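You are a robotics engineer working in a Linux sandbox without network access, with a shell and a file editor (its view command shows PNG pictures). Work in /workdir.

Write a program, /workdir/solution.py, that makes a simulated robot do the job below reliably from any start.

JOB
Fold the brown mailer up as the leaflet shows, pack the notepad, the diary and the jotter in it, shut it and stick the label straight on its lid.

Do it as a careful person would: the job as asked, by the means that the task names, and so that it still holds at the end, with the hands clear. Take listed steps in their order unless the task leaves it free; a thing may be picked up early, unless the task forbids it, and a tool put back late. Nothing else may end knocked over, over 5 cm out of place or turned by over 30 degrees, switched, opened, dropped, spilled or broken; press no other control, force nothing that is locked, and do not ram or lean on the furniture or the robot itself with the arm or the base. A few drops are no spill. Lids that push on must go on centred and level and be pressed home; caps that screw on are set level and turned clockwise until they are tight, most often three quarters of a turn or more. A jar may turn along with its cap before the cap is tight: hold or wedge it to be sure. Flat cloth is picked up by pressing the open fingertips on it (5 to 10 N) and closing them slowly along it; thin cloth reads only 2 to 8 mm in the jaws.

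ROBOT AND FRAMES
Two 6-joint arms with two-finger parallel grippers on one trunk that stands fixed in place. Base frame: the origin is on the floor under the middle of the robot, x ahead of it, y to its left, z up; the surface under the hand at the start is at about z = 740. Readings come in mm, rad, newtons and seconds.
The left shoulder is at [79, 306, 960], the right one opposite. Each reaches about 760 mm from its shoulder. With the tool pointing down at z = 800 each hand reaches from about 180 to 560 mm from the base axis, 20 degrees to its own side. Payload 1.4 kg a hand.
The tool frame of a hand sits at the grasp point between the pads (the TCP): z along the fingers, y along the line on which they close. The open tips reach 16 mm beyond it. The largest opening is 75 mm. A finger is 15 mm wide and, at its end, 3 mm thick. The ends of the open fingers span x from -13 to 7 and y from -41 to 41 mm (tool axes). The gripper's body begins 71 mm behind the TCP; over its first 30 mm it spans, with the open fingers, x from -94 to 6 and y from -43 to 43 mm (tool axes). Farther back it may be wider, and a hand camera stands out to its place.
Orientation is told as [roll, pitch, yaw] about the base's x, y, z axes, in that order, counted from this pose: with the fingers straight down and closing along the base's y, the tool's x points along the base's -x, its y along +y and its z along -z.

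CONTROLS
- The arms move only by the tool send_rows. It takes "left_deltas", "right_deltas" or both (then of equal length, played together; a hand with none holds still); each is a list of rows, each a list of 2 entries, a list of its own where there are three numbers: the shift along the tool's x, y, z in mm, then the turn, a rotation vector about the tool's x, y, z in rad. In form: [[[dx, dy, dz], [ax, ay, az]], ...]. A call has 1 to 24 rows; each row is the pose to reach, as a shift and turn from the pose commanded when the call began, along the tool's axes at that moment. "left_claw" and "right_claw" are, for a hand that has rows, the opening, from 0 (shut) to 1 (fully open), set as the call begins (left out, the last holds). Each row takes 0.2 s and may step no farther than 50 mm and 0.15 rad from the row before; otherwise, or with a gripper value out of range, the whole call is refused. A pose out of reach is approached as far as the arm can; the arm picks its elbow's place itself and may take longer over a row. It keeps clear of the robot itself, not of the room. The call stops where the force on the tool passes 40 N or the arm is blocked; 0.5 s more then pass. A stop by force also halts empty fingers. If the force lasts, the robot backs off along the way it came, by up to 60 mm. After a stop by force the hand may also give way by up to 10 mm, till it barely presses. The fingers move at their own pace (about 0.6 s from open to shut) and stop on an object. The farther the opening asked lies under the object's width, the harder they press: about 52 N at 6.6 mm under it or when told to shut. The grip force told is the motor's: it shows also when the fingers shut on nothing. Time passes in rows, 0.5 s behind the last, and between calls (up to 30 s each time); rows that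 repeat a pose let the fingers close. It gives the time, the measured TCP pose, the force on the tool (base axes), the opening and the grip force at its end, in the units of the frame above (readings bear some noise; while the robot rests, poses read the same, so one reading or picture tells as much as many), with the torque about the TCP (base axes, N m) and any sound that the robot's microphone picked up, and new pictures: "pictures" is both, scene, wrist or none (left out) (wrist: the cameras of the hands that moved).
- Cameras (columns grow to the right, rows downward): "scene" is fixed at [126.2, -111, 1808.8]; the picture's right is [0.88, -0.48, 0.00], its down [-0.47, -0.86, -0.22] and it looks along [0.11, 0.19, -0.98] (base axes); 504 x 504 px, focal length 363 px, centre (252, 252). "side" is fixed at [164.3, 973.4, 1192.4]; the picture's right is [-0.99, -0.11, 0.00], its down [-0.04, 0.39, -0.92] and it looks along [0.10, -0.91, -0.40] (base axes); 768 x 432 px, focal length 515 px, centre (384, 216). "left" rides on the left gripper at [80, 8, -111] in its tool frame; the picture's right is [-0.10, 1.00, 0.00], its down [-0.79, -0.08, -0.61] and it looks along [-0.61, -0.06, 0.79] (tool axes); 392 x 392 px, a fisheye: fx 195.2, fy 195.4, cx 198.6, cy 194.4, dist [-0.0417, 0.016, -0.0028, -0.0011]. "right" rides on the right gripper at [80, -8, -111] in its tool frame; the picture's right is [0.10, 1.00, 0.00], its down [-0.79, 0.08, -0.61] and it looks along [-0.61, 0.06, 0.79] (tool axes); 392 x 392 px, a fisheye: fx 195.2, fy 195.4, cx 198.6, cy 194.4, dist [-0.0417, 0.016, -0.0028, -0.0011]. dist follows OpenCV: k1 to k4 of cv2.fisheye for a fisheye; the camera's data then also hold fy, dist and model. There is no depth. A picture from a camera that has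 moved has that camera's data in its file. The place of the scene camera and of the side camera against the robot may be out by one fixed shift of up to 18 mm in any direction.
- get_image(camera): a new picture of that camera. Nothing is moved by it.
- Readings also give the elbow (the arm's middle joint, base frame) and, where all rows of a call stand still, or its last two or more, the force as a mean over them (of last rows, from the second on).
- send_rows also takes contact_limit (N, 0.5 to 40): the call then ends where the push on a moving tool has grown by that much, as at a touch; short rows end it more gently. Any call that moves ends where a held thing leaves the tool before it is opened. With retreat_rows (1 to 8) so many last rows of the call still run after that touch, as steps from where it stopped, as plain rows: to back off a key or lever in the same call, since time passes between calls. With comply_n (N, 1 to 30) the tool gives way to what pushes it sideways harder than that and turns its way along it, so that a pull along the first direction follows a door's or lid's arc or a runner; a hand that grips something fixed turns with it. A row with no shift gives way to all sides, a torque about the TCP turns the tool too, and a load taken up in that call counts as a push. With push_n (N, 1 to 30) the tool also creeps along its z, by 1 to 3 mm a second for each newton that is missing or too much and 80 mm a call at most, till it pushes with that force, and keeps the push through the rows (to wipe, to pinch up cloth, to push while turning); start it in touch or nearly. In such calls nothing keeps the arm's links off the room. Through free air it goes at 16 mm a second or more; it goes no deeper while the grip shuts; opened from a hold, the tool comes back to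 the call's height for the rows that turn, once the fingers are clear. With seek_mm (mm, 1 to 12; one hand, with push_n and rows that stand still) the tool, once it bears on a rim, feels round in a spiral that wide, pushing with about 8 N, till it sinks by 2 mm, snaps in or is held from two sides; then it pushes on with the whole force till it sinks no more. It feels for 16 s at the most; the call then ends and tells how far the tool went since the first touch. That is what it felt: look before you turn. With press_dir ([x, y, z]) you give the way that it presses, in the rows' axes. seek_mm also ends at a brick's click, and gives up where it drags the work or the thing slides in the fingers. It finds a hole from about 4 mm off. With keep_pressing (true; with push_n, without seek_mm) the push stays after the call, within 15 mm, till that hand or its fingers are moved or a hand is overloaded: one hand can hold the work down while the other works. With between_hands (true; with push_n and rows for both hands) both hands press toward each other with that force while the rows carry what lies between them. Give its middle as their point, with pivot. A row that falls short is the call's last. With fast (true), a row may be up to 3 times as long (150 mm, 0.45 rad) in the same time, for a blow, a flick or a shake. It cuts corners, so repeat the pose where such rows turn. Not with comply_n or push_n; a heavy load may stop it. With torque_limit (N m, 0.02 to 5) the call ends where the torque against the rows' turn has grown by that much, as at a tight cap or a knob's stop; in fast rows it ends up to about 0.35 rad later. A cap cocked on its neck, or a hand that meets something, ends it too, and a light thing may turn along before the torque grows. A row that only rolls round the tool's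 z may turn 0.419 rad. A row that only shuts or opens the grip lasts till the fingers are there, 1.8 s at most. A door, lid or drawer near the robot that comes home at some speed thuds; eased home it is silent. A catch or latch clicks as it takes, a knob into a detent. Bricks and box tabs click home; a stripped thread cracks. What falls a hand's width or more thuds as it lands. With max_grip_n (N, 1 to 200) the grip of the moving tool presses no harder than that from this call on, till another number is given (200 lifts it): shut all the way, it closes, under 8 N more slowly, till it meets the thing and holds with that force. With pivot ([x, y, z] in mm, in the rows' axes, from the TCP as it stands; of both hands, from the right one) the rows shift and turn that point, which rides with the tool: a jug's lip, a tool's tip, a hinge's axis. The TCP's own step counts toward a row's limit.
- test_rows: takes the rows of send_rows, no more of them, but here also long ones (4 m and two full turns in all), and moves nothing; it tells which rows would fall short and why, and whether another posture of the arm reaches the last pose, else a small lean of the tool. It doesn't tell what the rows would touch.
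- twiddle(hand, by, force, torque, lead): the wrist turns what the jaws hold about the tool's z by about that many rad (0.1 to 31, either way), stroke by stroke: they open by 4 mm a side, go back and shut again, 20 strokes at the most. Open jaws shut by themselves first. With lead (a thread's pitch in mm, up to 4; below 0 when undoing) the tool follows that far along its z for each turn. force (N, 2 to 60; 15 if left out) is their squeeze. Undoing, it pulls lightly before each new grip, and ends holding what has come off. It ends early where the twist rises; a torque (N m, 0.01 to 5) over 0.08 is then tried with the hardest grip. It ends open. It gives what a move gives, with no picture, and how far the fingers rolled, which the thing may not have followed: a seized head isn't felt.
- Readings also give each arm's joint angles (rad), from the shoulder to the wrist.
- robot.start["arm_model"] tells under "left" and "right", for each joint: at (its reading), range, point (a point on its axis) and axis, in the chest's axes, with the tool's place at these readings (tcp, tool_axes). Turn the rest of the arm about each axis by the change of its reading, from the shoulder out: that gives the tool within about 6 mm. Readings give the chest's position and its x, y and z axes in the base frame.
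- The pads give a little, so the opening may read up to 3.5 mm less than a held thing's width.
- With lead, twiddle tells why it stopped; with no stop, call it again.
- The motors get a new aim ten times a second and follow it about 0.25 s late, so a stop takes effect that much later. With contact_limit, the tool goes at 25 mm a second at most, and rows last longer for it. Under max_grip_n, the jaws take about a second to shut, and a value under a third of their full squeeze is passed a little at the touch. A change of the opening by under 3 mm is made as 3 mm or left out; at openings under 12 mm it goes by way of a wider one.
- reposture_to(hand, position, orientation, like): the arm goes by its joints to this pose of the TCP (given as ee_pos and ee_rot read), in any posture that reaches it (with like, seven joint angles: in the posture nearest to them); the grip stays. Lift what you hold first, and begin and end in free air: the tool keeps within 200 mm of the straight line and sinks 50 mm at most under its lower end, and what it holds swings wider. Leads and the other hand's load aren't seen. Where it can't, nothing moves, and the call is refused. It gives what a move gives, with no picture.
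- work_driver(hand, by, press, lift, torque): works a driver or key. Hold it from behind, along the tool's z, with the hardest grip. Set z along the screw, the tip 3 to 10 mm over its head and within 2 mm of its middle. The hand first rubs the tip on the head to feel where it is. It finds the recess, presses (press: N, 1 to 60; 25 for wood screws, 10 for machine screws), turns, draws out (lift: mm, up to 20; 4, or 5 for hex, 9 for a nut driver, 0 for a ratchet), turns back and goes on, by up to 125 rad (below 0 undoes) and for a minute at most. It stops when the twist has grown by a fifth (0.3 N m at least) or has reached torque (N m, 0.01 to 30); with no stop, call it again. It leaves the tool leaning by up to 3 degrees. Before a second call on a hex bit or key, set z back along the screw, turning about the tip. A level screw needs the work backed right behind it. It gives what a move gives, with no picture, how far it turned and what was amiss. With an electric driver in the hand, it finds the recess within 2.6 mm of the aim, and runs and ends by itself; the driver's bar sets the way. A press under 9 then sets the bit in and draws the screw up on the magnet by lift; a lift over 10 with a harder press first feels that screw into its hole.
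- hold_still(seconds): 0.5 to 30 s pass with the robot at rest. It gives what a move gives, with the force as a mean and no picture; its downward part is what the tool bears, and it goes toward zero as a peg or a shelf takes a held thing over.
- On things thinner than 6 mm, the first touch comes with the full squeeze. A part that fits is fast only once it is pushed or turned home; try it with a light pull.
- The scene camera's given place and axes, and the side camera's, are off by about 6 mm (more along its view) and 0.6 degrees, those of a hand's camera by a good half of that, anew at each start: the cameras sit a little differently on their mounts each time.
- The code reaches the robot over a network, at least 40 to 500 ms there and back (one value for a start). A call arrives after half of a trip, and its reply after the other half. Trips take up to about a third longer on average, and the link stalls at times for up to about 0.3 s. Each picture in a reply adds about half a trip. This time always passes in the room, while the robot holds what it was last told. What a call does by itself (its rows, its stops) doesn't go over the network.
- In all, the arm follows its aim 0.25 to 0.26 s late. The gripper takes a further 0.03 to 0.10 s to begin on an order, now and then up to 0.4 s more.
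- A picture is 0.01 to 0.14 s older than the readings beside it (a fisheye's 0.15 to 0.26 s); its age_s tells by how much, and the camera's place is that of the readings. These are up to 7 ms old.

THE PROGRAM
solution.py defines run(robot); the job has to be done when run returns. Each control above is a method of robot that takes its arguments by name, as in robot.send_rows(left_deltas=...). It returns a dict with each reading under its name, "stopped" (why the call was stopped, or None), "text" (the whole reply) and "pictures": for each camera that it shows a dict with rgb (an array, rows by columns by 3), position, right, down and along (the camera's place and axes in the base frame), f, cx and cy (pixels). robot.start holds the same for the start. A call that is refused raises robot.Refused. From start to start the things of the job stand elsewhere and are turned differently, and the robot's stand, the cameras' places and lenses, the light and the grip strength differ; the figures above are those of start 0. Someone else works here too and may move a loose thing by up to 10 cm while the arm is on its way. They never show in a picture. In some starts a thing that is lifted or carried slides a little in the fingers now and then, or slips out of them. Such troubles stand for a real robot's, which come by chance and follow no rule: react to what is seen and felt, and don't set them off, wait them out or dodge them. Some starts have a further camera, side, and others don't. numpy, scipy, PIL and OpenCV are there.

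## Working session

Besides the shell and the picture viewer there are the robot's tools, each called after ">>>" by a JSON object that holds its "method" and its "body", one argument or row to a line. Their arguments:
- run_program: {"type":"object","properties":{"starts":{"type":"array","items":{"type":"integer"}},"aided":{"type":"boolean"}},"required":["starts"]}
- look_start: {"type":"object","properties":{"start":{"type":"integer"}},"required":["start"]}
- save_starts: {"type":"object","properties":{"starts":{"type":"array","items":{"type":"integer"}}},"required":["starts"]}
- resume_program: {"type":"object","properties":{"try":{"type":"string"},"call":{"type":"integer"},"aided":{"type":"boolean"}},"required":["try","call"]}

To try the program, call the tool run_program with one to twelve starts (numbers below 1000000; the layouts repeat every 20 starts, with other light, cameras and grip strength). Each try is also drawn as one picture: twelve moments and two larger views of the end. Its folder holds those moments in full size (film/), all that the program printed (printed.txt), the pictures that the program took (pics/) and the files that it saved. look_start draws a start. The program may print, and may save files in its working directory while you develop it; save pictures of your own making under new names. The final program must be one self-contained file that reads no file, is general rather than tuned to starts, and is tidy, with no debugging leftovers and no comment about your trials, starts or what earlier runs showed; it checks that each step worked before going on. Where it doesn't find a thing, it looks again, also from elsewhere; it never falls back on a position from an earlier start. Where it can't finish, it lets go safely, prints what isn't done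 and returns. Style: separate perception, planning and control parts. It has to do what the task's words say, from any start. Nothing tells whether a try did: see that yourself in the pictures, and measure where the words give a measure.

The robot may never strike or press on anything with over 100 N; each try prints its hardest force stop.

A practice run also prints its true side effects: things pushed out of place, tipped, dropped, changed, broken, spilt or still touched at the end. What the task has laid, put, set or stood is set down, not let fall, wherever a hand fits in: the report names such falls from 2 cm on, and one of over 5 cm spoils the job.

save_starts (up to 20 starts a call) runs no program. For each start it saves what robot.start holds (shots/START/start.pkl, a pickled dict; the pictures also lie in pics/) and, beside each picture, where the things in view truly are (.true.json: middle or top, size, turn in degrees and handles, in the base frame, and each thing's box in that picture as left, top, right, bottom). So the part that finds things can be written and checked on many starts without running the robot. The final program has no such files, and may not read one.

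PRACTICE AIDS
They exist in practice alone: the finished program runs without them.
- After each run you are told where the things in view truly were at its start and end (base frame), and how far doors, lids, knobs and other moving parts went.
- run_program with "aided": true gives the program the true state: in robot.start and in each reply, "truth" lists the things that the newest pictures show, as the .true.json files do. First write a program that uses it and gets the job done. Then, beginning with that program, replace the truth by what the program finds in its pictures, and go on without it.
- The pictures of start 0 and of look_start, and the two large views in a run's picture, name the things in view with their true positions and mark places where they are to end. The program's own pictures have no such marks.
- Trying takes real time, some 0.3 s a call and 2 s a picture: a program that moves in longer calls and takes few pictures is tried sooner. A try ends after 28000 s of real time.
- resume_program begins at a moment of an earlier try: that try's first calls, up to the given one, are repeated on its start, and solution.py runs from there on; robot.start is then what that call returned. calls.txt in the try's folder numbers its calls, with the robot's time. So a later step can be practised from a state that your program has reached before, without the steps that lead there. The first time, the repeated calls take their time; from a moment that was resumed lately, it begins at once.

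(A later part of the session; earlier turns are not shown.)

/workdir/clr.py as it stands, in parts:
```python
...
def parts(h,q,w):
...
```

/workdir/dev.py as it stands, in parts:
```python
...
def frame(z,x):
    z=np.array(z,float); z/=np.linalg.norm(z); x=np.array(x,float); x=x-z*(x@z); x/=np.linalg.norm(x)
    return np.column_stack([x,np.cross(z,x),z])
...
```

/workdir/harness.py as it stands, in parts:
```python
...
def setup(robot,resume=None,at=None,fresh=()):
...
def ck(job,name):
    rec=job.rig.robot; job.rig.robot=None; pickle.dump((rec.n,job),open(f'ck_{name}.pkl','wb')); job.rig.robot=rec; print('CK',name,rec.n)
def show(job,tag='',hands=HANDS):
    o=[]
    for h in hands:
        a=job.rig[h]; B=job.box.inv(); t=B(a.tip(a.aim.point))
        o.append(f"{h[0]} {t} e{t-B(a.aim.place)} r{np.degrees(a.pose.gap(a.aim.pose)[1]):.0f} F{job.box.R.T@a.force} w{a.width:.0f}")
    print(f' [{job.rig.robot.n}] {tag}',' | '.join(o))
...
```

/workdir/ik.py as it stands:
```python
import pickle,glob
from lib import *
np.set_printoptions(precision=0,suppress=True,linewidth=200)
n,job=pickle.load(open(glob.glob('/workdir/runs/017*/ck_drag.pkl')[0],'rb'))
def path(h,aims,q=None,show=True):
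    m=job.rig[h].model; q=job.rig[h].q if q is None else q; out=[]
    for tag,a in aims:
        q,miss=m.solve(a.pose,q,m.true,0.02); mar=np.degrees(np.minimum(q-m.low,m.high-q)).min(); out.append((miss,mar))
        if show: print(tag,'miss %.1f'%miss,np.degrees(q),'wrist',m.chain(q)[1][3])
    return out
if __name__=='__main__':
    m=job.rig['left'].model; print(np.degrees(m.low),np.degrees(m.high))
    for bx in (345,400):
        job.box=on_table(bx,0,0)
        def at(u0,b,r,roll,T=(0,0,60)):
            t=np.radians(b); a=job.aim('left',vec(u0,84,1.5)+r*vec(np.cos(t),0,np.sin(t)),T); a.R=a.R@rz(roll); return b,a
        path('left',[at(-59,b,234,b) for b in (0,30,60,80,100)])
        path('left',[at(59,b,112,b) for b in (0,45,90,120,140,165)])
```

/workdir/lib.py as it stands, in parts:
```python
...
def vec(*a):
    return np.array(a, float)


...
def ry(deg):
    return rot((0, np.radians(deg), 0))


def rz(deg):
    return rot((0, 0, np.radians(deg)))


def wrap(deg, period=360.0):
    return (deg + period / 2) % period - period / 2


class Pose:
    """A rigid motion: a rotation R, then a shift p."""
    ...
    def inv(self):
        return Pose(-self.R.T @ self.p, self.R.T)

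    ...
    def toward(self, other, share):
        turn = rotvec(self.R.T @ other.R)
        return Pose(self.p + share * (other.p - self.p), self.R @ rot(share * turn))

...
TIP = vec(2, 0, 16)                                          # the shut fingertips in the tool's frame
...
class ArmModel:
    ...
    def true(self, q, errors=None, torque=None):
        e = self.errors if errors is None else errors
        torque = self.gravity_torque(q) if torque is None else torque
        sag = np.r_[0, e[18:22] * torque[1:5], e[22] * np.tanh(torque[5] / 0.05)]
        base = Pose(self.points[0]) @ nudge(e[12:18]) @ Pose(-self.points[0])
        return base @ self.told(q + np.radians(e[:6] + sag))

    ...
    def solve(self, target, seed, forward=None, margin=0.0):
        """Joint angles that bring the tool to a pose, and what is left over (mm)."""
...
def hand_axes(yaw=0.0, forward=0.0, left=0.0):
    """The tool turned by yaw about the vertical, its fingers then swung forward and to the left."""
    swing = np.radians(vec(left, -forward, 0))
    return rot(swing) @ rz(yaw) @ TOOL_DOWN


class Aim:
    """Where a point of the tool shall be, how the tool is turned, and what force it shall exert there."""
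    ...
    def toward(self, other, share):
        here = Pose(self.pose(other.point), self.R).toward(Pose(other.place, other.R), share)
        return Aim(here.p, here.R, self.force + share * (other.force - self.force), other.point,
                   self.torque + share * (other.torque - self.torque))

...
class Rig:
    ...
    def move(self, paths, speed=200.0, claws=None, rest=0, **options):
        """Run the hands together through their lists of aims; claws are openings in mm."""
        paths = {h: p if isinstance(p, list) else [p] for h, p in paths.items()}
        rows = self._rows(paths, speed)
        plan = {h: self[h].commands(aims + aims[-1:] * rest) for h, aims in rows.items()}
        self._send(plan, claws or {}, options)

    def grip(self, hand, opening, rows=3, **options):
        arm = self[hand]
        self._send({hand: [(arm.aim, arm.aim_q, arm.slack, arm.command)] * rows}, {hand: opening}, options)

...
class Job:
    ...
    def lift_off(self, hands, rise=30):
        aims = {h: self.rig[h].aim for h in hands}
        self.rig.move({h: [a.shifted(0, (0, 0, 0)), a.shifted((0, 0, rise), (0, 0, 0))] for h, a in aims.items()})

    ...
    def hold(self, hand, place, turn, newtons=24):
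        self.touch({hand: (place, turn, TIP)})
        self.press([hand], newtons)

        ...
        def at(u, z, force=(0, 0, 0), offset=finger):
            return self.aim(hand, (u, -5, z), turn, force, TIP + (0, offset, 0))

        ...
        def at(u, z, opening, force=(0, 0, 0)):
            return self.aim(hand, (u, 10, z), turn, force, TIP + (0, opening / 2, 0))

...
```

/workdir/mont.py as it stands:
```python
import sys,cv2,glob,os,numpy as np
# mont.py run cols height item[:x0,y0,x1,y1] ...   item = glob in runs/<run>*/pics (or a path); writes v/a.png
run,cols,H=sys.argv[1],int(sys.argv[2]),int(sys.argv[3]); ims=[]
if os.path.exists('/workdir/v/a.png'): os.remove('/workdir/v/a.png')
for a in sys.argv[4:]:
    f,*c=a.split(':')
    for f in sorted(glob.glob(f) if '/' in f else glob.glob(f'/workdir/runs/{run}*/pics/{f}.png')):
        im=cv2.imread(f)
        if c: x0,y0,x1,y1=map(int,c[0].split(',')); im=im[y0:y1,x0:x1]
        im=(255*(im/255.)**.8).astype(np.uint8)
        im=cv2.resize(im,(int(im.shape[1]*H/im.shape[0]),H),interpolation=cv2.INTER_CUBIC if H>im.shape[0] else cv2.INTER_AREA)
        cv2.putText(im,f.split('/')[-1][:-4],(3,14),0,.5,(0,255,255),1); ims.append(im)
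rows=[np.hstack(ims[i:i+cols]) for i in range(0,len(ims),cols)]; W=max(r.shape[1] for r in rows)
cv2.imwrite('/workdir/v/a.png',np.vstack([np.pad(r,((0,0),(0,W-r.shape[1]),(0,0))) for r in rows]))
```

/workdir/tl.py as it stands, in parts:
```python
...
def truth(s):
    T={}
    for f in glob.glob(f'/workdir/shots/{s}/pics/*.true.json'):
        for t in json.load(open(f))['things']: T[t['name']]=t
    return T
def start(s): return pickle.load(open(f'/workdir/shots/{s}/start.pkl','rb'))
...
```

>>> {"method": "resume_program", "body": {
  "try": "runs/097_start15",
  "call": 282,
  "aided": true
}}

```text
start 15: the program ran to its end; ended at 452 s after 13 calls; force stops 0; side effects: none; picture: runs/098_start15/film.png
truly, at the start (base frame, mm): brown mailer middle [322.0, -11.0, 741.0], turned -82.0 degrees; notepad middle [342.0, 322.0, 748.0], turned -13.0 degrees; brown mailer inside top [326.0, -10.0, 743.0], turned -82.0 degrees; diary middle [472.0, 390.0, 748.0], turned 6.0 degrees; jotter middle [472.0, 270.0, 748.0], turned -127.0 degrees; label middle [506.0, -268.0, 815.0], turned -88.0 degrees; brown mailer front wall middle [235.0, -23.0, 741.0], turned to 0.0 degrees (shut 90.0, open 0.0); brown mailer left inner wall middle [295.0, 189.0, 741.0], turned to 0.0 degrees (shut 90.0, open 0.0); brown mailer right front ear middle [254.0, -153.0, 741.0], turned to -0.0 degrees (shut 90.0, open 0.0); brown mailer right outer wall middle [341.0, -147.0, 741.0], turned to 0.0 degrees (shut 90.0, open 0.0); brown mailer left wall top middle [299.0, 157.0, 741.0], turned to 0.0 degrees (shut 90.0, open 0.0); brown mailer left back ear middle [390.0, 131.0, 741.0], turned to 0.0 degrees (shut 90.0, open 0.0); brown mailer left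 front ear middle [219.0, 107.0, 741.0], turned to -0.0 degrees (shut 90.0, open 0.0); brown mailer back wall middle [410.0, 1.0, 741.0], turned to -0.0 degrees (shut 90.0, open 0.0); brown mailer left outer wall middle [304.0, 125.0, 741.0], turned to 0.0 degrees (shut 90.0, open 0.0); brown mailer right wall top middle [345.0, -179.0, 741.0], turned to 0.0 degrees (shut 90.0, open 0.0)
truly, at the end (base frame, mm): brown mailer middle [348.0, -3.0, 741.0], turned -94.0 degrees; notepad middle [335.0, 333.0, 748.0], turned -8.0 degrees; diary middle [472.0, 390.0, 748.0], turned 6.0 degrees; jotter middle [513.0, 286.0, 748.0], turned -119.0 degrees; label middle [510.0, -257.0, 815.0], turned -104.0 degrees; label feeder middle [544.0, -267.0, 777.0], turned -88.0 degrees; brown mailer left wall top middle [355.0, 102.0, 800.0], turned to 86.7 degrees (shut 90.0, open 0.0); brown mailer left outer wall middle [355.0, 106.0, 771.0], turned to 89.5 degrees (shut 90.0, open 0.0); brown mailer left lid wing middle [354.0, 90.0, 777.0], turned to 101.9 degrees (shut 90.0, open 0.0); brown mailer left inner wall middle [355.0, 99.0, 771.0], turned to 92.6 degrees (shut 90.0, open 0.0); brown mailer left back ear middle [387.0, 100.0, 769.0], turned to 89.5 degrees (shut 90.0, open 0.0); brown mailer right wall top middle [341.0, -108.0, 800.0], turned to 83.1 degrees (shut 90.0, open 0.0); brown mailer right outer wall middle [341.0, -111.0, 771.0], turned to 89.6 degrees (shut 90.0, open 0.0); brown mailer right inner wall middle [341.0, -104.0, 772.0], turned to 96.1 degrees (shut 90.0, open 0.0); brown mailer right lid wing middle [342.0, -94.0, 777.0], turned to 103.2 degrees (shut 90.0, open 0.0); brown mailer lid middle [348.0, -3.0, 798.0], turned to 90.4 degrees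 (shut 90.0, open 0.0)
truly, parts that move: brown mailer front wall turns from 90 (shut) to 0 (open) degrees: 0 at the start, 0 to 89.5 on the way, 89.1 at the end; brown mailer left inner wall turns from 90 (shut) to 0 (open) degrees: 0 at the start, 0 to 94.1 on the way, 92.6 at the end; brown mailer right front ear turns from 90 (shut) to 0 (open) degrees: -0 at the start, -0 to -0 on the way, -0 at the end; brown mailer right outer wall turns from 90 (shut) to 0 (open) degrees: 0 at the start, 0 to 89.6 on the way, 89.6 at the end; brown mailer left wall top turns from 90 (shut) to 0 (open) degrees: 0 at the start, 0 to 87.6 on the way, 86.7 at the end; brown mailer left back ear turns from 90 (shut) to 0 (open) degrees: 0 at the start, 0 to 90 on the way, 89.5 at the end; brown mailer left front ear turns from 90 (shut) to 0 (open) degrees: -0 at the start, -0 to -0 on the way, -0 at the end; brown mailer back wall turns from 90 (shut) to 0 (open) degrees: -0 at the start, -0 to 91.3 on the way, 91.3 at the end
```

```bash
cd /workdir; ./lg 098; python3 mont.py 098 2 600 'p*_right'
```

```text
resumed at 282 off 1.2
[{'name': 'label', 'centre': [510.0, -257.0, 815.0], 'size': [62.0, 90.0, 0.0], 'yaw': -104.0, 'tilt': 0, 'foot_top_z': [815.0, 816.0]}]
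[{'name': 'label', 'centre': [510.0, -257.0, 815.0], 'size': [62.0, 90.0, 0.0], 'yaw': -104.0, 'tilt': 0, 'foot_top_z': [815.0, 816.0]}]
[{'name': 'label', 'centre': [510.0, -257.0, 815.0], 'size': [62.0, 90.0, 0.0], 'yaw': -104.0, 'tilt': 0, 'foot_top_z': [815.0, 816.0]}]
[{'name': 'label', 'centre': [510.0, -257.0, 815.0], 'size': [62.0, 90.0, 0.0], 'yaw': -104.0, 'tilt': 0, 'foot_top_z': [815.0, 816.0]}]
```

View /workdir/v/a.png

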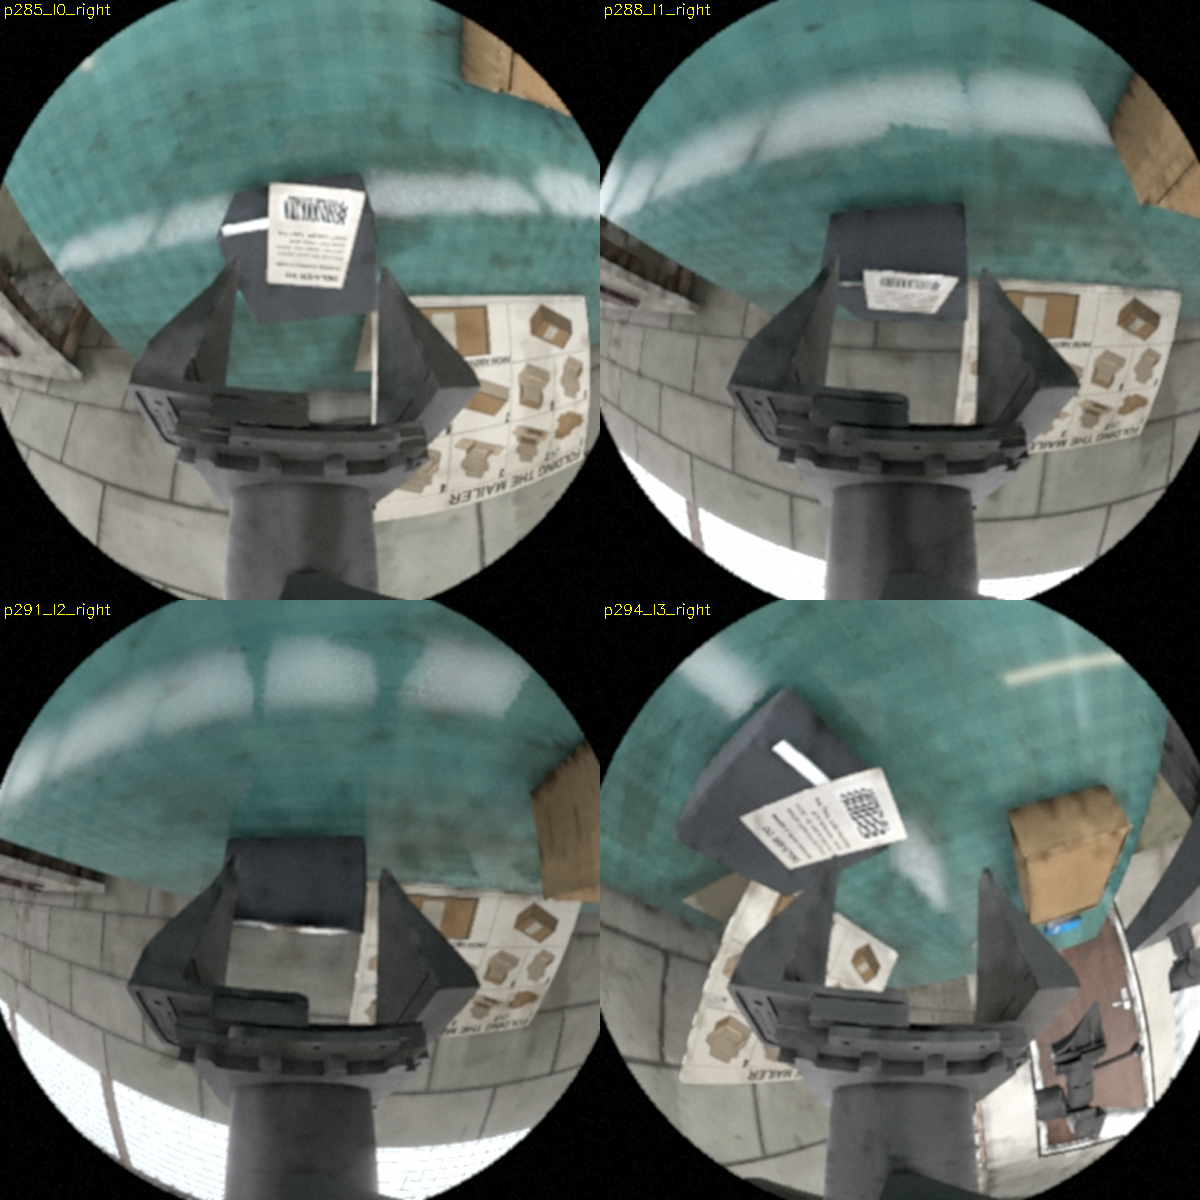

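```bash
cd /workdir
cat > t31.py <<'E'
from clr import *
from tl import truth
R='right'; m=job.rig[R].model
def axes(psi,tilt,flip):
    return rz(psi)@hand_axes(90*flip,tilt,0)
def test(P,Rm,w=20):
    a=Aim(P,Rm); best=None
    for seed in (m.at,):
        q=m.at.copy(); start=m.true(q)
        for s in np.linspace(0,1,6)[1:]:
            q,miss=m.solve(start.toward(a.pose,s),q,m.true,.02)
    if miss>2: return None
    o=parts(R,q,w); A=np.vstack(list(o.values()))
    e=np.linalg.norm(np.maximum(np.c_[A[:,0]-165,A[:,2]-860,800-A[:,2],np.abs(A[:,1])-450],0),axis=1).min()
    return np.degrees(np.minimum(q-m.low,m.high-q)).min(),e,o
def feed(o,lab):
    A=lab.inv()(np.vstack(list(o.values())))-(39,0,0)
    return np.linalg.norm(np.maximum(np.c_[np.abs(A[:,0])-60,np.abs(A[:,1])-59,A[:,2]],0),axis=1).min()
if __name__=='__main__':
  for s in sorted(range(20),key=lambda s:truth(s)['label']['centre'][0]):
    l=truth(s)['label']; lab=Pose(l['centre'],rz(l['yaw']+90)); out=[]
    for tilt in (45,60):
        row=''
        for flip in (1,-1):
            for psi in (-60,-45,-30,-15,0,15,30,45,60):
                r=test(lab((-33,-20*np.sin(np.radians(psi)),0)),lab.R@axes(psi,tilt,flip))
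                row+='.' if r is None else 'j' if r[0]<5 else 'p' if r[1]<8 else 'f' if feed(r[2],lab)<1 else 'O'
            row+=' '
        out.append(row)
    print('%2d'%s,l['centre'][:2],'%4d'%(l['yaw']+90),'| '.join(out))
  for bx in ((350,0),(400,0),(450,0),(400,80),(400,160),(450,160)):
    out=[]
    for tilt in (45,60):
        row=''
        for flip in (1,-1):
            for psi in (-60,-45,-30,-15,0,15,30,45,60):
                r=test(vec(bx[0]-33,bx[1]-20,805),axes(psi,tilt,flip))
                row+='.' if r is None else 'j' if r[0]<5 else 'p' if r[1]<8 else 'O'
            row+=' '
        out.append(row)
    print('box',bx,'| '.join(out))
E
python3 t31.py
```

```text
 3 [245.0, -223.0]   35 pp....... .....pOOO | pp......j .....pppp 
 0 [294.0, -278.0]   17 Opj...... .....OOOO | pp....... .....pppp 
 5 [294.0, -288.0]  -23 OOOOp.... .......jp | ppppp.... ........p 
19 [333.0, -298.0]   20 OOj...... ....OOOOO | pp....... ....jpppf 
 7 [347.0, -341.0]   33 O........ ..OOOOOOO | ........j ...pppOO. 
10 [357.0, -345.0]  -36 OOOOOOj.. ......jOO | fOOOO.... .......jp 
12 [361.0, -398.0]  -30 OOOOOjj.. ....jOOOO | fOOOj.... ......OOp 
13 [386.0, -309.0]   20 OOOOO.... .jjOOOOOO | fO....... ....OOOOf 
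11 [398.0, -483.0]   34 OO....... OOOOOOj.. | fO....... OOOOOO... 
16 [398.0, -449.0]   28 OOO...... OOOOOOOj. | fjO...... jOOOOOO.. 
14 [404.0, -226.0]   -7 OOOOOOOj. ....OOOOO | fOOOOj... ......OOf 
 6 [406.0, -203.0]   -5 OOOOOOOO. ....OOOOO | fOOOOOjj. ....jjOOf 
17 [421.0, -219.0]   -7 OOOOOOOO. ....OOOOO | fOOOOOjj. ....jjOOf 
 2 [423.0, -355.0]  -21 OOOOOOO.. ....OOOOO | fOOOOjj.. ...jjOOOf 
 9 [440.0, -356.0]   27 OOOO..... OOOOOOOOj | fOOO..... OOOOOOOO. 
 1 [449.0, -439.0]  -21 OOOOOOj.. ...OOOOOO | fOOOOOj.. ..jOOOOOf 
15 [506.0, -268.0]    2 OOOOOOj.. ...OOOOOO | fOOOOOO.. ..jOOOOOf 
 8 [554.0, -349.0]   -4 OOOOOO... ..jOOOOOO | fOOOOOj.. ..OOOOOOf 
 4 [559.0, -234.0]  -19 .OOOOOOO. ....jOOOO | .OOOOOOOj ....OOOOf 
18 [604.0, -322.0]   31 OOOO..... OOOOOOO.. | fOOOj.... OOOOOOO.. 
box (350, 0) .OOOOOOOO ......OOO | ..pOppppO .....jppp 
box (400, 0) .OOOOOOOO .....jOOO | ..OOOOOOO .....OOOO 
box (450, 0) .OOOOOOOO .....OOOO | ..OOOOOOO .....OOOO 
box (400, 80) ..OOOOOOO ......OOO | ...OOOOOO .....jOOO 
box (400, 160) ....OOOOO ......OOO | ....OOOOO ......OOO 
box (450, 160) ....OOOOO ......OOO | ....OOOOO .....jOOO 
```

```bash
cd /workdir; cat > solution.py <<'E'
import sys
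sys.path.insert(0,'/workdir')
from harness import *
def lt(job,tag,cams=('side','right')):
    rec=job.rig.robot; rec.tag='_'+tag; T={}
    for c in cams:
        for t in rec.get_image(camera=c)['truth']: T[t['name']]=t
    rec.tag=''; show(job,tag,['right']); print('    ',{k:v for k,v in T.get('label',{}).items() if k not in('name','box')})
@guard
def run(robot):
    job,rec=setup(robot,('097','shut')); rig=job.rig
    A=job.aim; here=job.here; L,R='left','right'
    lab=Pose((510,-257,815),rz(-14)); psi,tilt=0,50
    def at(x,z,w=0,frame=lab): return Aim(frame((x,0,z)),frame.R@rz(psi)@hand_axes(90,tilt,0),point=TIP+(0,w/2,0))
    print(at(0,0).R[:,1])
    rig.move({L:A(L,(-30,200,200),(0,0,20)),R:[A(R,(-20,150,200),(-90,20,10)),at(-70,60,40)]},claws={R:40})
    rig.move({R:[at(-58,-16,40)]},speed=100); rig.move({R:[at(-31,-16,40)]},speed=60,rest=1); lt(job,'under')
    rig.move({R:[at(-30,-4,16)]},claws={R:16},rest=2,max_grip_n=30); lt(job,'half')
    rig.move({R:[at(-29,2,0)]},claws={R:0},rest=4); lt(job,'shut')
    rig.move({R:[at(-32,20),at(-45,70)]},speed=60,rest=1); lt(job,'up')
    ck(job,'label')
    top=job.box@Pose((0,-20,60))
    rig.move({R:[at(-29,75,0,top)]},speed=120,rest=1); lt(job,'over')
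    ck(job,'over')
E
```

```text
(no output)
```

>>> {"method": "resume_program", "body": {
  "try": "runs/097_start15",
  "call": 282,
  "aided": true
}}

```text
start 15: the program ran to its end; ended at 452 s after 17 calls; force stops 0; side effects: order label is still touched; picture: runs/099_start15/film.png
truly, at the start (base frame, mm): brown mailer middle [322.0, -11.0, 741.0], turned -82.0 degrees; notepad middle [342.0, 322.0, 748.0], turned -13.0 degrees; brown mailer inside top [326.0, -10.0, 743.0], turned -82.0 degrees; diary middle [472.0, 390.0, 748.0], turned 6.0 degrees; jotter middle [472.0, 270.0, 748.0], turned -127.0 degrees; label middle [506.0, -268.0, 815.0], turned -88.0 degrees; brown mailer front wall middle [235.0, -23.0, 741.0], turned to 0.0 degrees (shut 90.0, open 0.0); brown mailer left inner wall middle [295.0, 189.0, 741.0], turned to 0.0 degrees (shut 90.0, open 0.0); brown mailer right front ear middle [254.0, -153.0, 741.0], turned to -0.0 degrees (shut 90.0, open 0.0); brown mailer right outer wall middle [341.0, -147.0, 741.0], turned to 0.0 degrees (shut 90.0, open 0.0); brown mailer left wall top middle [299.0, 157.0, 741.0], turned to 0.0 degrees (shut 90.0, open 0.0); brown mailer left back ear middle [390.0, 131.0, 741.0], turned to 0.0 degrees (shut 90.0, open 0.0); brown mailer left front ear middle [219.0, 107.0, 741.0], turned to -0.0 degrees (shut 90.0, open 0.0); brown mailer back wall middle [410.0, 1.0, 741.0], turned to -0.0 degrees (shut 90.0, open 0.0); brown mailer left outer wall middle [304.0, 125.0, 741.0], turned to 0.0 degrees (shut 90.0, open 0.0); brown mailer right wall top middle [345.0, -179.0, 741.0], turned to 0.0 degrees (shut 90.0, open 0.0)
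truly, at the end (base frame, mm): brown mailer middle [348.0, -3.0, 741.0], turned -94.0 degrees; notepad middle [335.0, 333.0, 748.0], turned -8.0 degrees; diary middle [472.0, 390.0, 748.0], turned 6.0 degrees; jotter middle [513.0, 286.0, 748.0], turned -119.0 degrees; label middle [335.0, -16.0, 848.0], turned -93.0 degrees; brown mailer lid middle [348.0, -3.0, 798.0], turned to 90.4 degrees (shut 90.0, open 0.0); brown mailer tuck flap middle [292.0, 1.0, 771.0], turned to 89.2 degrees (shut 90.0, open 0.0); brown mailer front wall middle [289.0, 1.0, 770.0], turned to 89.1 degrees (shut 90.0, open 0.0); brown mailer right wall top middle [341.0, -108.0, 800.0], turned to 83.1 degrees (shut 90.0, open 0.0); brown mailer right lid wing middle [342.0, -94.0, 777.0], turned to 103.2 degrees (shut 90.0, open 0.0); brown mailer right inner wall middle [341.0, -104.0, 772.0], turned to 96.1 degrees (shut 90.0, open 0.0); brown mailer right outer wall middle [341.0, -111.0, 771.0], turned to 89.6 degrees (shut 90.0, open 0.0); brown mailer left wall top middle [355.0, 102.0, 800.0], turned to 86.7 degrees (shut 90.0, open 0.0); brown mailer back wall middle [406.0, -6.0, 771.0], turned to 91.3 degrees (shut 90.0, open 0.0); brown mailer left inner wall middle [355.0, 99.0, 771.0], turned to 92.6 degrees (shut 90.0, open 0.0); brown mailer left outer wall middle [355.0, 106.0, 771.0], turned to 89.5 degrees (shut 90.0, open 0.0)
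truly, parts that move: brown mailer front wall turns from 90 (shut) to 0 (open) degrees: 0 at the start, 0 to 89.1 on the way, 89.1 at the end; brown mailer left inner wall turns from 90 (shut) to 0 (open) degrees: 0 at the start, 0 to 92.6 on the way, 92.6 at the end; brown mailer right front ear turns from 90 (shut) to 0 (open) degrees: -0 at the start, -0 to -0 on the way, -0 at the end; brown mailer right outer wall turns from 90 (shut) to 0 (open) degrees: 0 at the start, 0 to 89.6 on the way, 89.6 at the end; brown mailer left wall top turns from 90 (shut) to 0 (open) degrees: 0 at the start, 0 to 86.7 on the way, 86.7 at the end; brown mailer left back ear turns from 90 (shut) to 0 (open) degrees: 0 at the start, 0 to 0 on the way, 0 at the end; brown mailer left front ear turns from 90 (shut) to 0 (open) degrees: -0 at the start, -0 to -0 on the way, -0 at the end; brown mailer back wall turns from 90 (shut) to 0 (open) degrees: -0 at the start, -0 to 91.3 on the way, 91.3 at the end
```

```bash
cd /workdir; ./lg 099; python3 mont.py 099 5 290 'p*_side:300,130,640,432' 'p*_right:80,50,320,290'
```

```text
resumed at 282 off 1.2
[-0.6  0.2 -0.8]
 [287] under r [ 147.8 -237.6   58.4] e[ 0.2  0.2 -0.6] r0 F[-3.6 -1.3  0.2] w40
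     {'centre': [510.0, -257.0, 815.0], 'size': [62.0, 90.0, 0.0], 'yaw': -104.0, 'tilt': 0, 'foot_top_z': [815.0, 816.0]}
 [290] half r [ 146.5 -239.1   69.6] e[-2.1 -1.1 -1.4] r0 F[ 2.5  1.2 -4.4] w16
     {'centre': [510.0, -257.0, 815.0], 'size': [62.0, 90.0, 0.0], 'yaw': -104.0, 'tilt': 0, 'foot_top_z': [815.0, 816.0]}
 [293] shut r [ 152.6 -239.6   88.8] e[ 3.  -1.5 11.8] r2 F[1.  0.4 1.4] w0
     {'centre': [514.0, -258.0, 825.0], 'size': [62.0, 90.0, 0.0], 'yaw': -104.0, 'tilt': 1, 'foot_top_z': [815.0, 835.0]}
 [296] up r [ 133.4 -235.   145.5] e[-0.4  0.2  0.5] r0 F[ 0.7  0.1 -2.4] w0
     {'centre': [486.0, -249.0, 860.0], 'size': [62.0, 90.0, 0.0], 'yaw': -103.0, 'tilt': 46, 'foot_top_z': [828.0, 892.0]}
CK label 296
 [299] over r [-30.5 -19.9 133.9] e[-1.5  0.1 -1.1] r0 F[ 0.2 -1.5 -0.8] w0
     {'centre': [335.0, -16.0, 848.0], 'size': [62.0, 90.0, 0.0], 'yaw': -93.0, 'tilt': 47, 'foot_top_z': [816.0, 881.0]}
CK over 299
```

View /workdir/v/a.png

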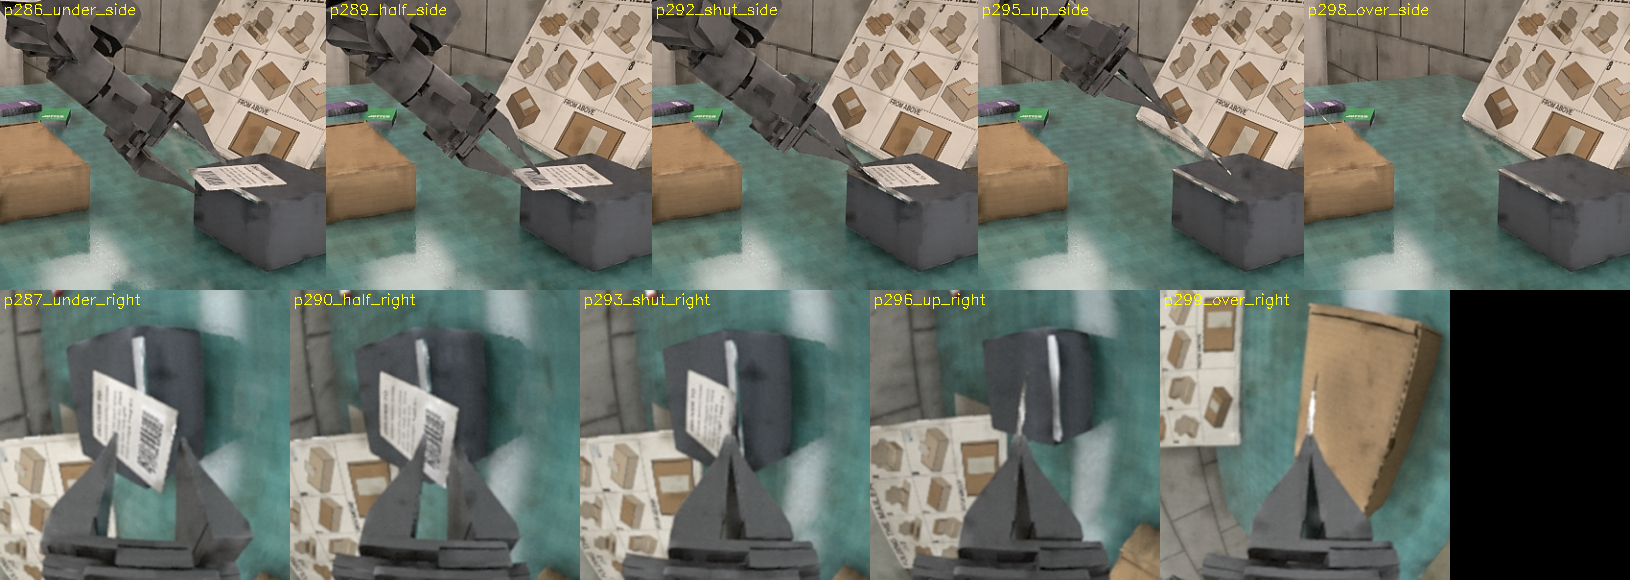

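```bash
cd /workdir; cat > solution.py <<'E'
import sys
sys.path.insert(0,'/workdir')
from harness import *
def lt(job,tag,cams=('side','left')):
    rec=job.rig.robot; rec.tag='_'+tag; T={}
    for c in cams:
        for t in rec.get_image(camera=c)['truth']: T[t['name']]=t
    rec.tag=''; show(job,tag); l=T.get('label'); print('    ',l and (job.box.inv()(l['centre']),l['yaw']+90-job.box.yaw,{k:v for k,v in l.items() if k not in('name','box','centre','yaw','size')}))
@guard
def run(robot):
    job,rec=setup(robot,('099','over')); rig=job.rig
    A=job.aim; here=job.here; L,R='left','right'
    psi,tilt=0,50
    top=job.box@Pose((0,-20,60))
    def at(x,z,w=0,frame=top): return Aim(frame((x,0,z)),frame.R@rz(psi)@hand_axes(90,tilt,0),point=TIP+(0,w/2,0))
    turn=(-30,0,35)
    rig.move({L:A(L,(20,60,110),turn),R:at(-9,64)},claws={L:0},rest=1); lt(job,'above')
    rig.move({R:[at(-9,52),at(-14,40)]},speed=40,rest=1); lt(job,'touch')
    rig.move({R:[at(-22,25),at(-28,12),at(-30,7)]},speed=40,rest=1); lt(job,'laid')
    rig.move({L:A(L,(20,-20,100),turn)}); job.hold(L,(20,-20,60),turn,8); lt(job,'held')
    rig.move({R:at(-30,6,14)},claws={R:14},rest=2); lt(job,'open')
    rig.move({R:[at(-45,6,14),at(-70,10,14)]},speed=30,rest=1); lt(job,'out')
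    rig.move({R:[at(-70,80,14),A(R,(-20,150,200),(-90,20,10))]})
    job.lift_off([L],60); lt(job,'free'); ck(job,'free')
E
```

```text
(no output)
```

>>> {"method": "resume_program", "body": {
  "try": "runs/099_start15",
  "call": 299,
  "aided": true
}}

```text
start 15: the program ran to its end; ended at 474 s after 25 calls; force stops 0; side effects: none; picture: runs/100_start15/film.png
truly, at the start (base frame, mm): brown mailer middle [322.0, -11.0, 741.0], turned -82.0 degrees; notepad middle [342.0, 322.0, 748.0], turned -13.0 degrees; brown mailer inside top [326.0, -10.0, 743.0], turned -82.0 degrees; diary middle [472.0, 390.0, 748.0], turned 6.0 degrees; jotter middle [472.0, 270.0, 748.0], turned -127.0 degrees; label middle [506.0, -268.0, 815.0], turned -88.0 degrees; brown mailer front wall middle [235.0, -23.0, 741.0], turned to 0.0 degrees (shut 90.0, open 0.0); brown mailer left inner wall middle [295.0, 189.0, 741.0], turned to 0.0 degrees (shut 90.0, open 0.0); brown mailer right front ear middle [254.0, -153.0, 741.0], turned to -0.0 degrees (shut 90.0, open 0.0); brown mailer right outer wall middle [341.0, -147.0, 741.0], turned to 0.0 degrees (shut 90.0, open 0.0); brown mailer left wall top middle [299.0, 157.0, 741.0], turned to 0.0 degrees (shut 90.0, open 0.0); brown mailer left back ear middle [390.0, 131.0, 741.0], turned to 0.0 degrees (shut 90.0, open 0.0); brown mailer left front ear middle [219.0, 107.0, 741.0], turned to -0.0 degrees (shut 90.0, open 0.0); brown mailer back wall middle [410.0, 1.0, 741.0], turned to -0.0 degrees (shut 90.0, open 0.0); brown mailer left outer wall middle [304.0, 125.0, 741.0], turned to 0.0 degrees (shut 90.0, open 0.0); brown mailer right wall top middle [345.0, -179.0, 741.0], turned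 to 0.0 degrees (shut 90.0, open 0.0)
truly, at the end (base frame, mm): brown mailer middle [344.0, -3.0, 741.0], turned -94.0 degrees; notepad middle [335.0, 333.0, 748.0], turned -8.0 degrees; brown mailer inside top [348.0, -3.0, 743.0], turned -94.0 degrees; diary middle [472.0, 390.0, 748.0], turned 6.0 degrees; jotter middle [513.0, 286.0, 748.0], turned -119.0 degrees; label middle [344.0, -18.0, 799.0], turned -93.0 degrees; brown mailer lid middle [344.0, -3.0, 797.0], turned to 91.0 degrees (shut 90.0, open 0.0); brown mailer back wall middle [402.0, -7.0, 771.0], turned to 91.3 degrees (shut 90.0, open 0.0); brown mailer right wall top middle [337.0, -108.0, 800.0], turned to 83.1 degrees (shut 90.0, open 0.0); brown mailer right lid wing middle [337.0, -95.0, 776.0], turned to 103.2 degrees (shut 90.0, open 0.0); brown mailer tuck flap middle [287.0, 1.0, 769.0], turned to 88.6 degrees (shut 90.0, open 0.0); brown mailer front wall middle [284.0, 1.0, 770.0], turned to 89.1 degrees (shut 90.0, open 0.0); brown mailer right inner wall middle [337.0, -104.0, 772.0], turned to 96.1 degrees (shut 90.0, open 0.0); brown mailer left wall top middle [351.0, 102.0, 800.0], turned to 86.7 degrees (shut 90.0, open 0.0); brown mailer right outer wall middle [336.0, -111.0, 771.0], turned to 89.6 degrees (shut 90.0, open 0.0); brown mailer left lid wing middle [350.0, 90.0, 776.0], turned to 101.9 degrees (shut 90.0, open 0.0)
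truly, parts that move: brown mailer front wall turns from 90 (shut) to 0 (open) degrees: 0 at the start, 0 to 89.2 on the way, 89.1 at the end; brown mailer left inner wall turns from 90 (shut) to 0 (open) degrees: 0 at the start, 0 to 92.6 on the way, 92.6 at the end; brown mailer right front ear turns from 90 (shut) to 0 (open) degrees: -0 at the start, -0 to -0 on the way, -0 at the end; brown mailer right outer wall turns from 90 (shut) to 0 (open) degrees: 0 at the start, 0 to 89.6 on the way, 89.6 at the end; brown mailer left wall top turns from 90 (shut) to 0 (open) degrees: 0 at the start, 0 to 86.7 on the way, 86.7 at the end; brown mailer left back ear turns from 90 (shut) to 0 (open) degrees: 0 at the start, 0 to 0 on the way, 0 at the end; brown mailer left front ear turns from 90 (shut) to 0 (open) degrees: -0 at the start, -0 to -0 on the way, -0 at the end; brown mailer back wall turns from 90 (shut) to 0 (open) degrees: -0 at the start, -0 to 91.3 on the way, 91.3 at the end
```

```bash
cd /workdir; ./lg 100; python3 mont.py 100 7 230 'p*_side:200,150,440,390' 'p*_left:80,50,320,290'
```

```text
resumed at 299 off 0.1
 [302] above l [ 18.   61.3 108.8] e[-2.   1.3 -1.2] r0 F[-4.4  1.9 -0.2] w0 | r [ -8.9 -18.8 124.2] e[0.1 1.2 0.2] r0 F[-1.6  0.1  2.1] w0
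     (array([  7.8, -11.8,  99. ]), np.float64(0.7024177370480111), {'tilt': 46, 'foot_top_z': [807.0, 871.0]})
 [305] touch l [ 18.1  61.2 108.9] e[-1.9  1.2 -1.1] r0 F[-4.5  1.4  0.3] w0 | r [-15.1 -19.5  98.2] e[-1.1  0.5 -1.8] r0 F[0.7 0.  1.6] w0
     (array([ 11. , -14.6,  83. ]), np.float64(0.7024177370480111), {'tilt': 28, 'foot_top_z': [801.0, 844.0]})
 [308] laid l [ 18.2  61.  109. ] e[-1.8  1.  -1. ] r0 F[-3.8  0.4 -0.8] w0 | r [-27.6 -21.   72.2] e[ 2.4 -1.   5.2] r1 F[-0.2 -0.2  3.5] w0
     (array([  0.1, -16.4,  69. ]), np.float64(0.7024177370480111), {'tilt': 2, 'foot_top_z': [799.0, 818.0]})
 [314] held l [ 18.5 -19.   61.8] e[-0.1  1.4 -1.6] r0 F[ 3.  -1.9  6.1] w0 | r [-27.7 -21.1  71.3] e[ 2.3 -1.1  4.3] r1 F[ 1.8 -0.7  3.1] w0
     (array([  0. , -15.4,  68. ]), np.float64(0.7024177370480111), {'tilt': 2, 'foot_top_z': [798.0, 818.0]})
 [317] open l [ 18.3 -19.   61.9] e[-0.3  1.4 -1.5] r0 F[ 2.9 -1.2  6.3] w0 | r [-30.8 -22.1  63.9] e[-0.8 -2.1 -2.1] r1 F[-0.8  0.2 -2.7] w14
     (array([ -2. , -15.5,  64. ]), np.float64(0.7024177370480111), {'tilt': 2, 'foot_top_z': [798.0, 810.0]})
 [320] out l [ 18.3 -19.   61.9] e[-0.3  1.4 -1.5] r0 F[ 2.1 -0.5  6.7] w0 | r [-71.3 -24.7  67.2] e[-1.3 -4.7 -2.8] r1 F[ 0.8  0.5 -2.9] w14
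     (array([ -3. , -15.5,  59. ]), np.float64(0.7024177370480111), {'tilt': 2, 'foot_top_z': [797.0, 801.0]})
 [324] free l [ 19.6 -20.9 123. ] e[ 1.  -0.5 -0.4] r0 F[-0.8  1.1 -2.4] w0 | r [ -20.1 -150.1  199.2] e[-0.1 -0.1 -0.8] r0 F[-0.2  0.6 -2.5] w14
     (array([ -3. , -15.5,  59. ]), np.float64(0.7024177370480111), {'tilt': 2, 'foot_top_z': [797.0, 801.0]})
CK free 324
```

View /workdir/v/a.png

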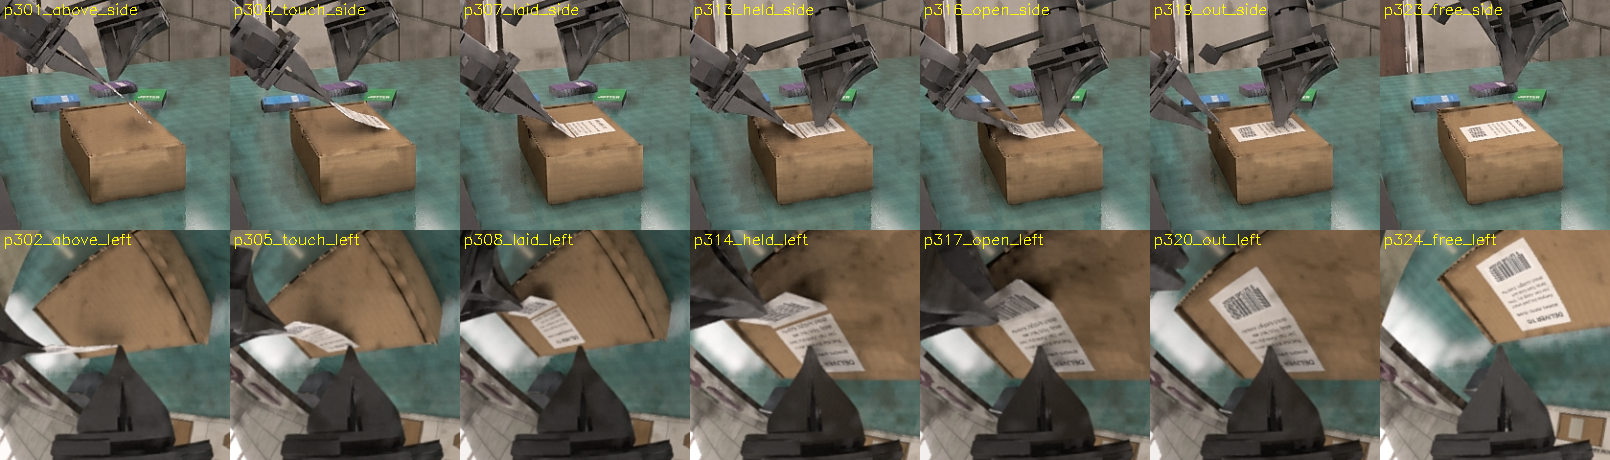

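```bash
cd /workdir
cat > t32.py <<'E'
from t31 import *
def axes(sw,tilt,flip): return ry(-tilt)@rx(sw)@hand_axes(90*flip,0,0)
SW=(-45,-30,-15,0,15,30,45)
def row(frame,x,fe):
    out=[]
    for tilt in (30,40,50):
        row=''
        for flip in (1,-1):
            for sw in SW:
                r=test(frame((x,0,0)),frame.R@axes(sw,tilt,flip))
                row+='.' if r is None else 'j' if r[0]<5 else 'p' if r[1]<8 else 'f' if fe and feed(r[2],frame)<1 else 'O'
            row+=' '
        out.append(row)
    return '| '.join(out)
for s in sorted(range(20),key=lambda s:truth(s)['label']['centre'][0]):
    l=truth(s)['label']; lab=Pose(l['centre'],rz(l['yaw']+90))
    print('%2d'%s,l['centre'][:2],'%4d'%(l['yaw']+90),row(lab,-33,1))
for bx in ((350,0,0),(400,0,0),(450,0,0),(400,80,0),(400,160,0),(380,0,30),(380,80,30),(380,80,60)):
    print('%22s'%str(bx),row(Pose((bx[0],bx[1]-20,805),rz(bx[2])),-30,0))
E
python3 t32.py
```

```text
 3 [245.0, -223.0]   35 ppj.... ..jppff | pj..... ...jppf | pj..... ....ppO 
 0 [294.0, -278.0]   17 pppjj.. .jjOOff | pp..... ...jOOf | pj..... ....pOO 
 5 [294.0, -288.0]  -23 ffOOO.. ......p | fOOO... ......j | OOOp... ....... 
19 [333.0, -298.0]   20 ffOO... OOOOOff | fj..... ..jOOOf | p...... ...OOOO 
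 7 [347.0, -341.0]   33 ....... .OOOOff | ....... .jOOOOj | ....... ..pOOOj 
10 [357.0, -345.0]  -36 ffOOOOO ....Off | fOOOOj. .....jp | OOOOj.. ......j 
12 [361.0, -398.0]  -30 ffOOOOO ..OOOff | fOOOOOO ..OOOOf | OOOO..j ..j..OO 
13 [386.0, -309.0]   20 ffOO... OOOOOff | fOOO... OOOOOOf | Oj.j... ..OOOOO 
11 [398.0, -483.0]   34 ....... OOOOO.. | ....... OOOOO.. | ....... OOOOO.. 
16 [398.0, -449.0]   28 ....... OOOOOf. | ....... OOOOOO. | ....... OOOOOj. 
14 [404.0, -226.0]   -7 ffOOOOO ...OOff | fOOOOOO ...OOOf | OOOOOjO ...OOOO 
 6 [406.0, -203.0]   -5 ffOOOOO ...OOff | fOOOOOO ...OOOf | OOOOOOO ...OOOO 
17 [421.0, -219.0]   -7 ffOOOOO ...OOff | fOOOOOO ...OOOf | OOOOOOO ...OOOO 
 2 [423.0, -355.0]  -21 ffOOOOO ..OOOff | fOOOOOO ..OOOOf | OOOOOOO ..OOOOO 
 9 [440.0, -356.0]   27 ff..... OOOOOf. | fO..... OOOOOO. | OOj.... OOOOOO. 
 1 [449.0, -439.0]  -21 ffOOOOO .OOOOff | fOOOOOO .OOOOOf | OOOOOOO .OOOOOO 
15 [506.0, -268.0]    2 ffOOOOO jOOOOff | fOOOOOO jOOOOOf | OOOOOOO jOOOOOO 
 8 [554.0, -349.0]   -4 ffOOOOO OOOOOff | fOOOOOO OOOOOOf | OOOOOOO OOOOOOO 
 4 [559.0, -234.0]  -19 .fOOOOO ...jOff | .OOOOOO ...jOOf | .OOOOOO ...jOOO 
18 [604.0, -322.0]   31 ffj.... OOOOO.. | fOj.... OOOOO.. | OOO.... OOOOO.. 
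           (350, 0, 0) .OOOOOO ....... | .OOOOOO ......j | .OOOOOO .....jO 
           (400, 0, 0) .OOOOOO ......j | .OOOOOO .....jO | .OOOOOO .....OO 
           (450, 0, 0) .OOOOOO .....jO | .OOOOOO .....OO | .OOOOOO ....jOO 
          (400, 80, 0) ..OOOOO ....... | ..OOOOO ....... | ..OOOOO ......j 
         (400, 160, 0) ...OOOO ....... | ...OOOO ....... | ...OOOO ....... 
          (380, 0, 30) OOOOOOO .jOOOOO | OOOOOOO ..OOOOO | OOOOOOO ..OOOOO 
         (380, 80, 30) OOOOOOO ..jOOOO | OOOOOOO ..jOOOO | OOOOOOO ..OOOOO 
         (380, 80, 60) OOOOOj. OOOOOOO | pOOOOj. OOOOOOO | pOOOOj. OOOOOOO 
```

```bash
cd /workdir; cat > solution.py <<'E'
import sys
sys.path.insert(0,'/workdir')
from harness import *
NAMES=('notepad','diary','jotter')
def bt(job,tag,cams=('side','left')):
    rec=job.rig.robot; rec.tag='_'+tag; T={}
    for c in cams:
        for t in rec.get_image(camera=c)['truth']: T[t['name']]=t
    rec.tag=''; show(job,tag,['left']); print('    ',[(n,job.box.inv()(T[n]['centre']).round().tolist(),round(wrap(T[n]['yaw']-job.box.yaw-90,180)),T[n]['tilt']) for n in NAMES if n in T])
    return T
@guard
def run(robot):
    job,rec=setup(robot,('086','near')); rig=job.rig
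    A=job.aim; here=job.here; L,R='left','right'
    job.locate(); show(job)
    rig.move({R:A(R,(-20,200,200),(0,0,20)),L:A(L,(0,300,200),(0,0,0))})
    T=bt(job,'look',('scene','left'))
    for k,n in enumerate(NAMES):
        t=T[n]; yaw=wrap(t['yaw']+30,180)-30; b=20 if n=='diary' else 0
        Rp=rz(yaw)@hand_axes(0,b,0); pt=TIP-(5,0,0)
        def over(z): return Aim((*t['centre'][:2],740+z),Rp,point=pt)
        def inbox(z,f=8,force=(0,0,0),v=0): return Aim(job.box((4-(z-6)*np.tan(np.radians(f))*(z>45),v,z)),job.box.R@ry(-f)@rz(-90)@hand_axes(0,b,0),force,point=pt)
        rig.move({L:[over(120),over(24)]},claws={L:75}); rig.move({L:over(4)},speed=30,rest=1)
        rig.grip(L,0,4,max_grip_n=45); bt(job,f'grip{k}',('left',))
        rig.move({L:[over(90),inbox(85,v=170),inbox(80)]},rest=1); bt(job,f'over{k}')
        rig.move({L:[inbox(25+16*k)]},speed=80); rig.move({L:[inbox(9+16*k),inbox(8+16*k,force=(0,0,-2))]},speed=25,rest=1); bt(job,f'down{k}')
        rig.grip(L,63,2); rig.move({L:[inbox(12+16*k),inbox(90)]},speed=80); rig.move({L:inbox(110,v=170)}); bt(job,f'out{k}')
    job.locate(); ck(job,'packed')
E
```

```text
(no output)
```

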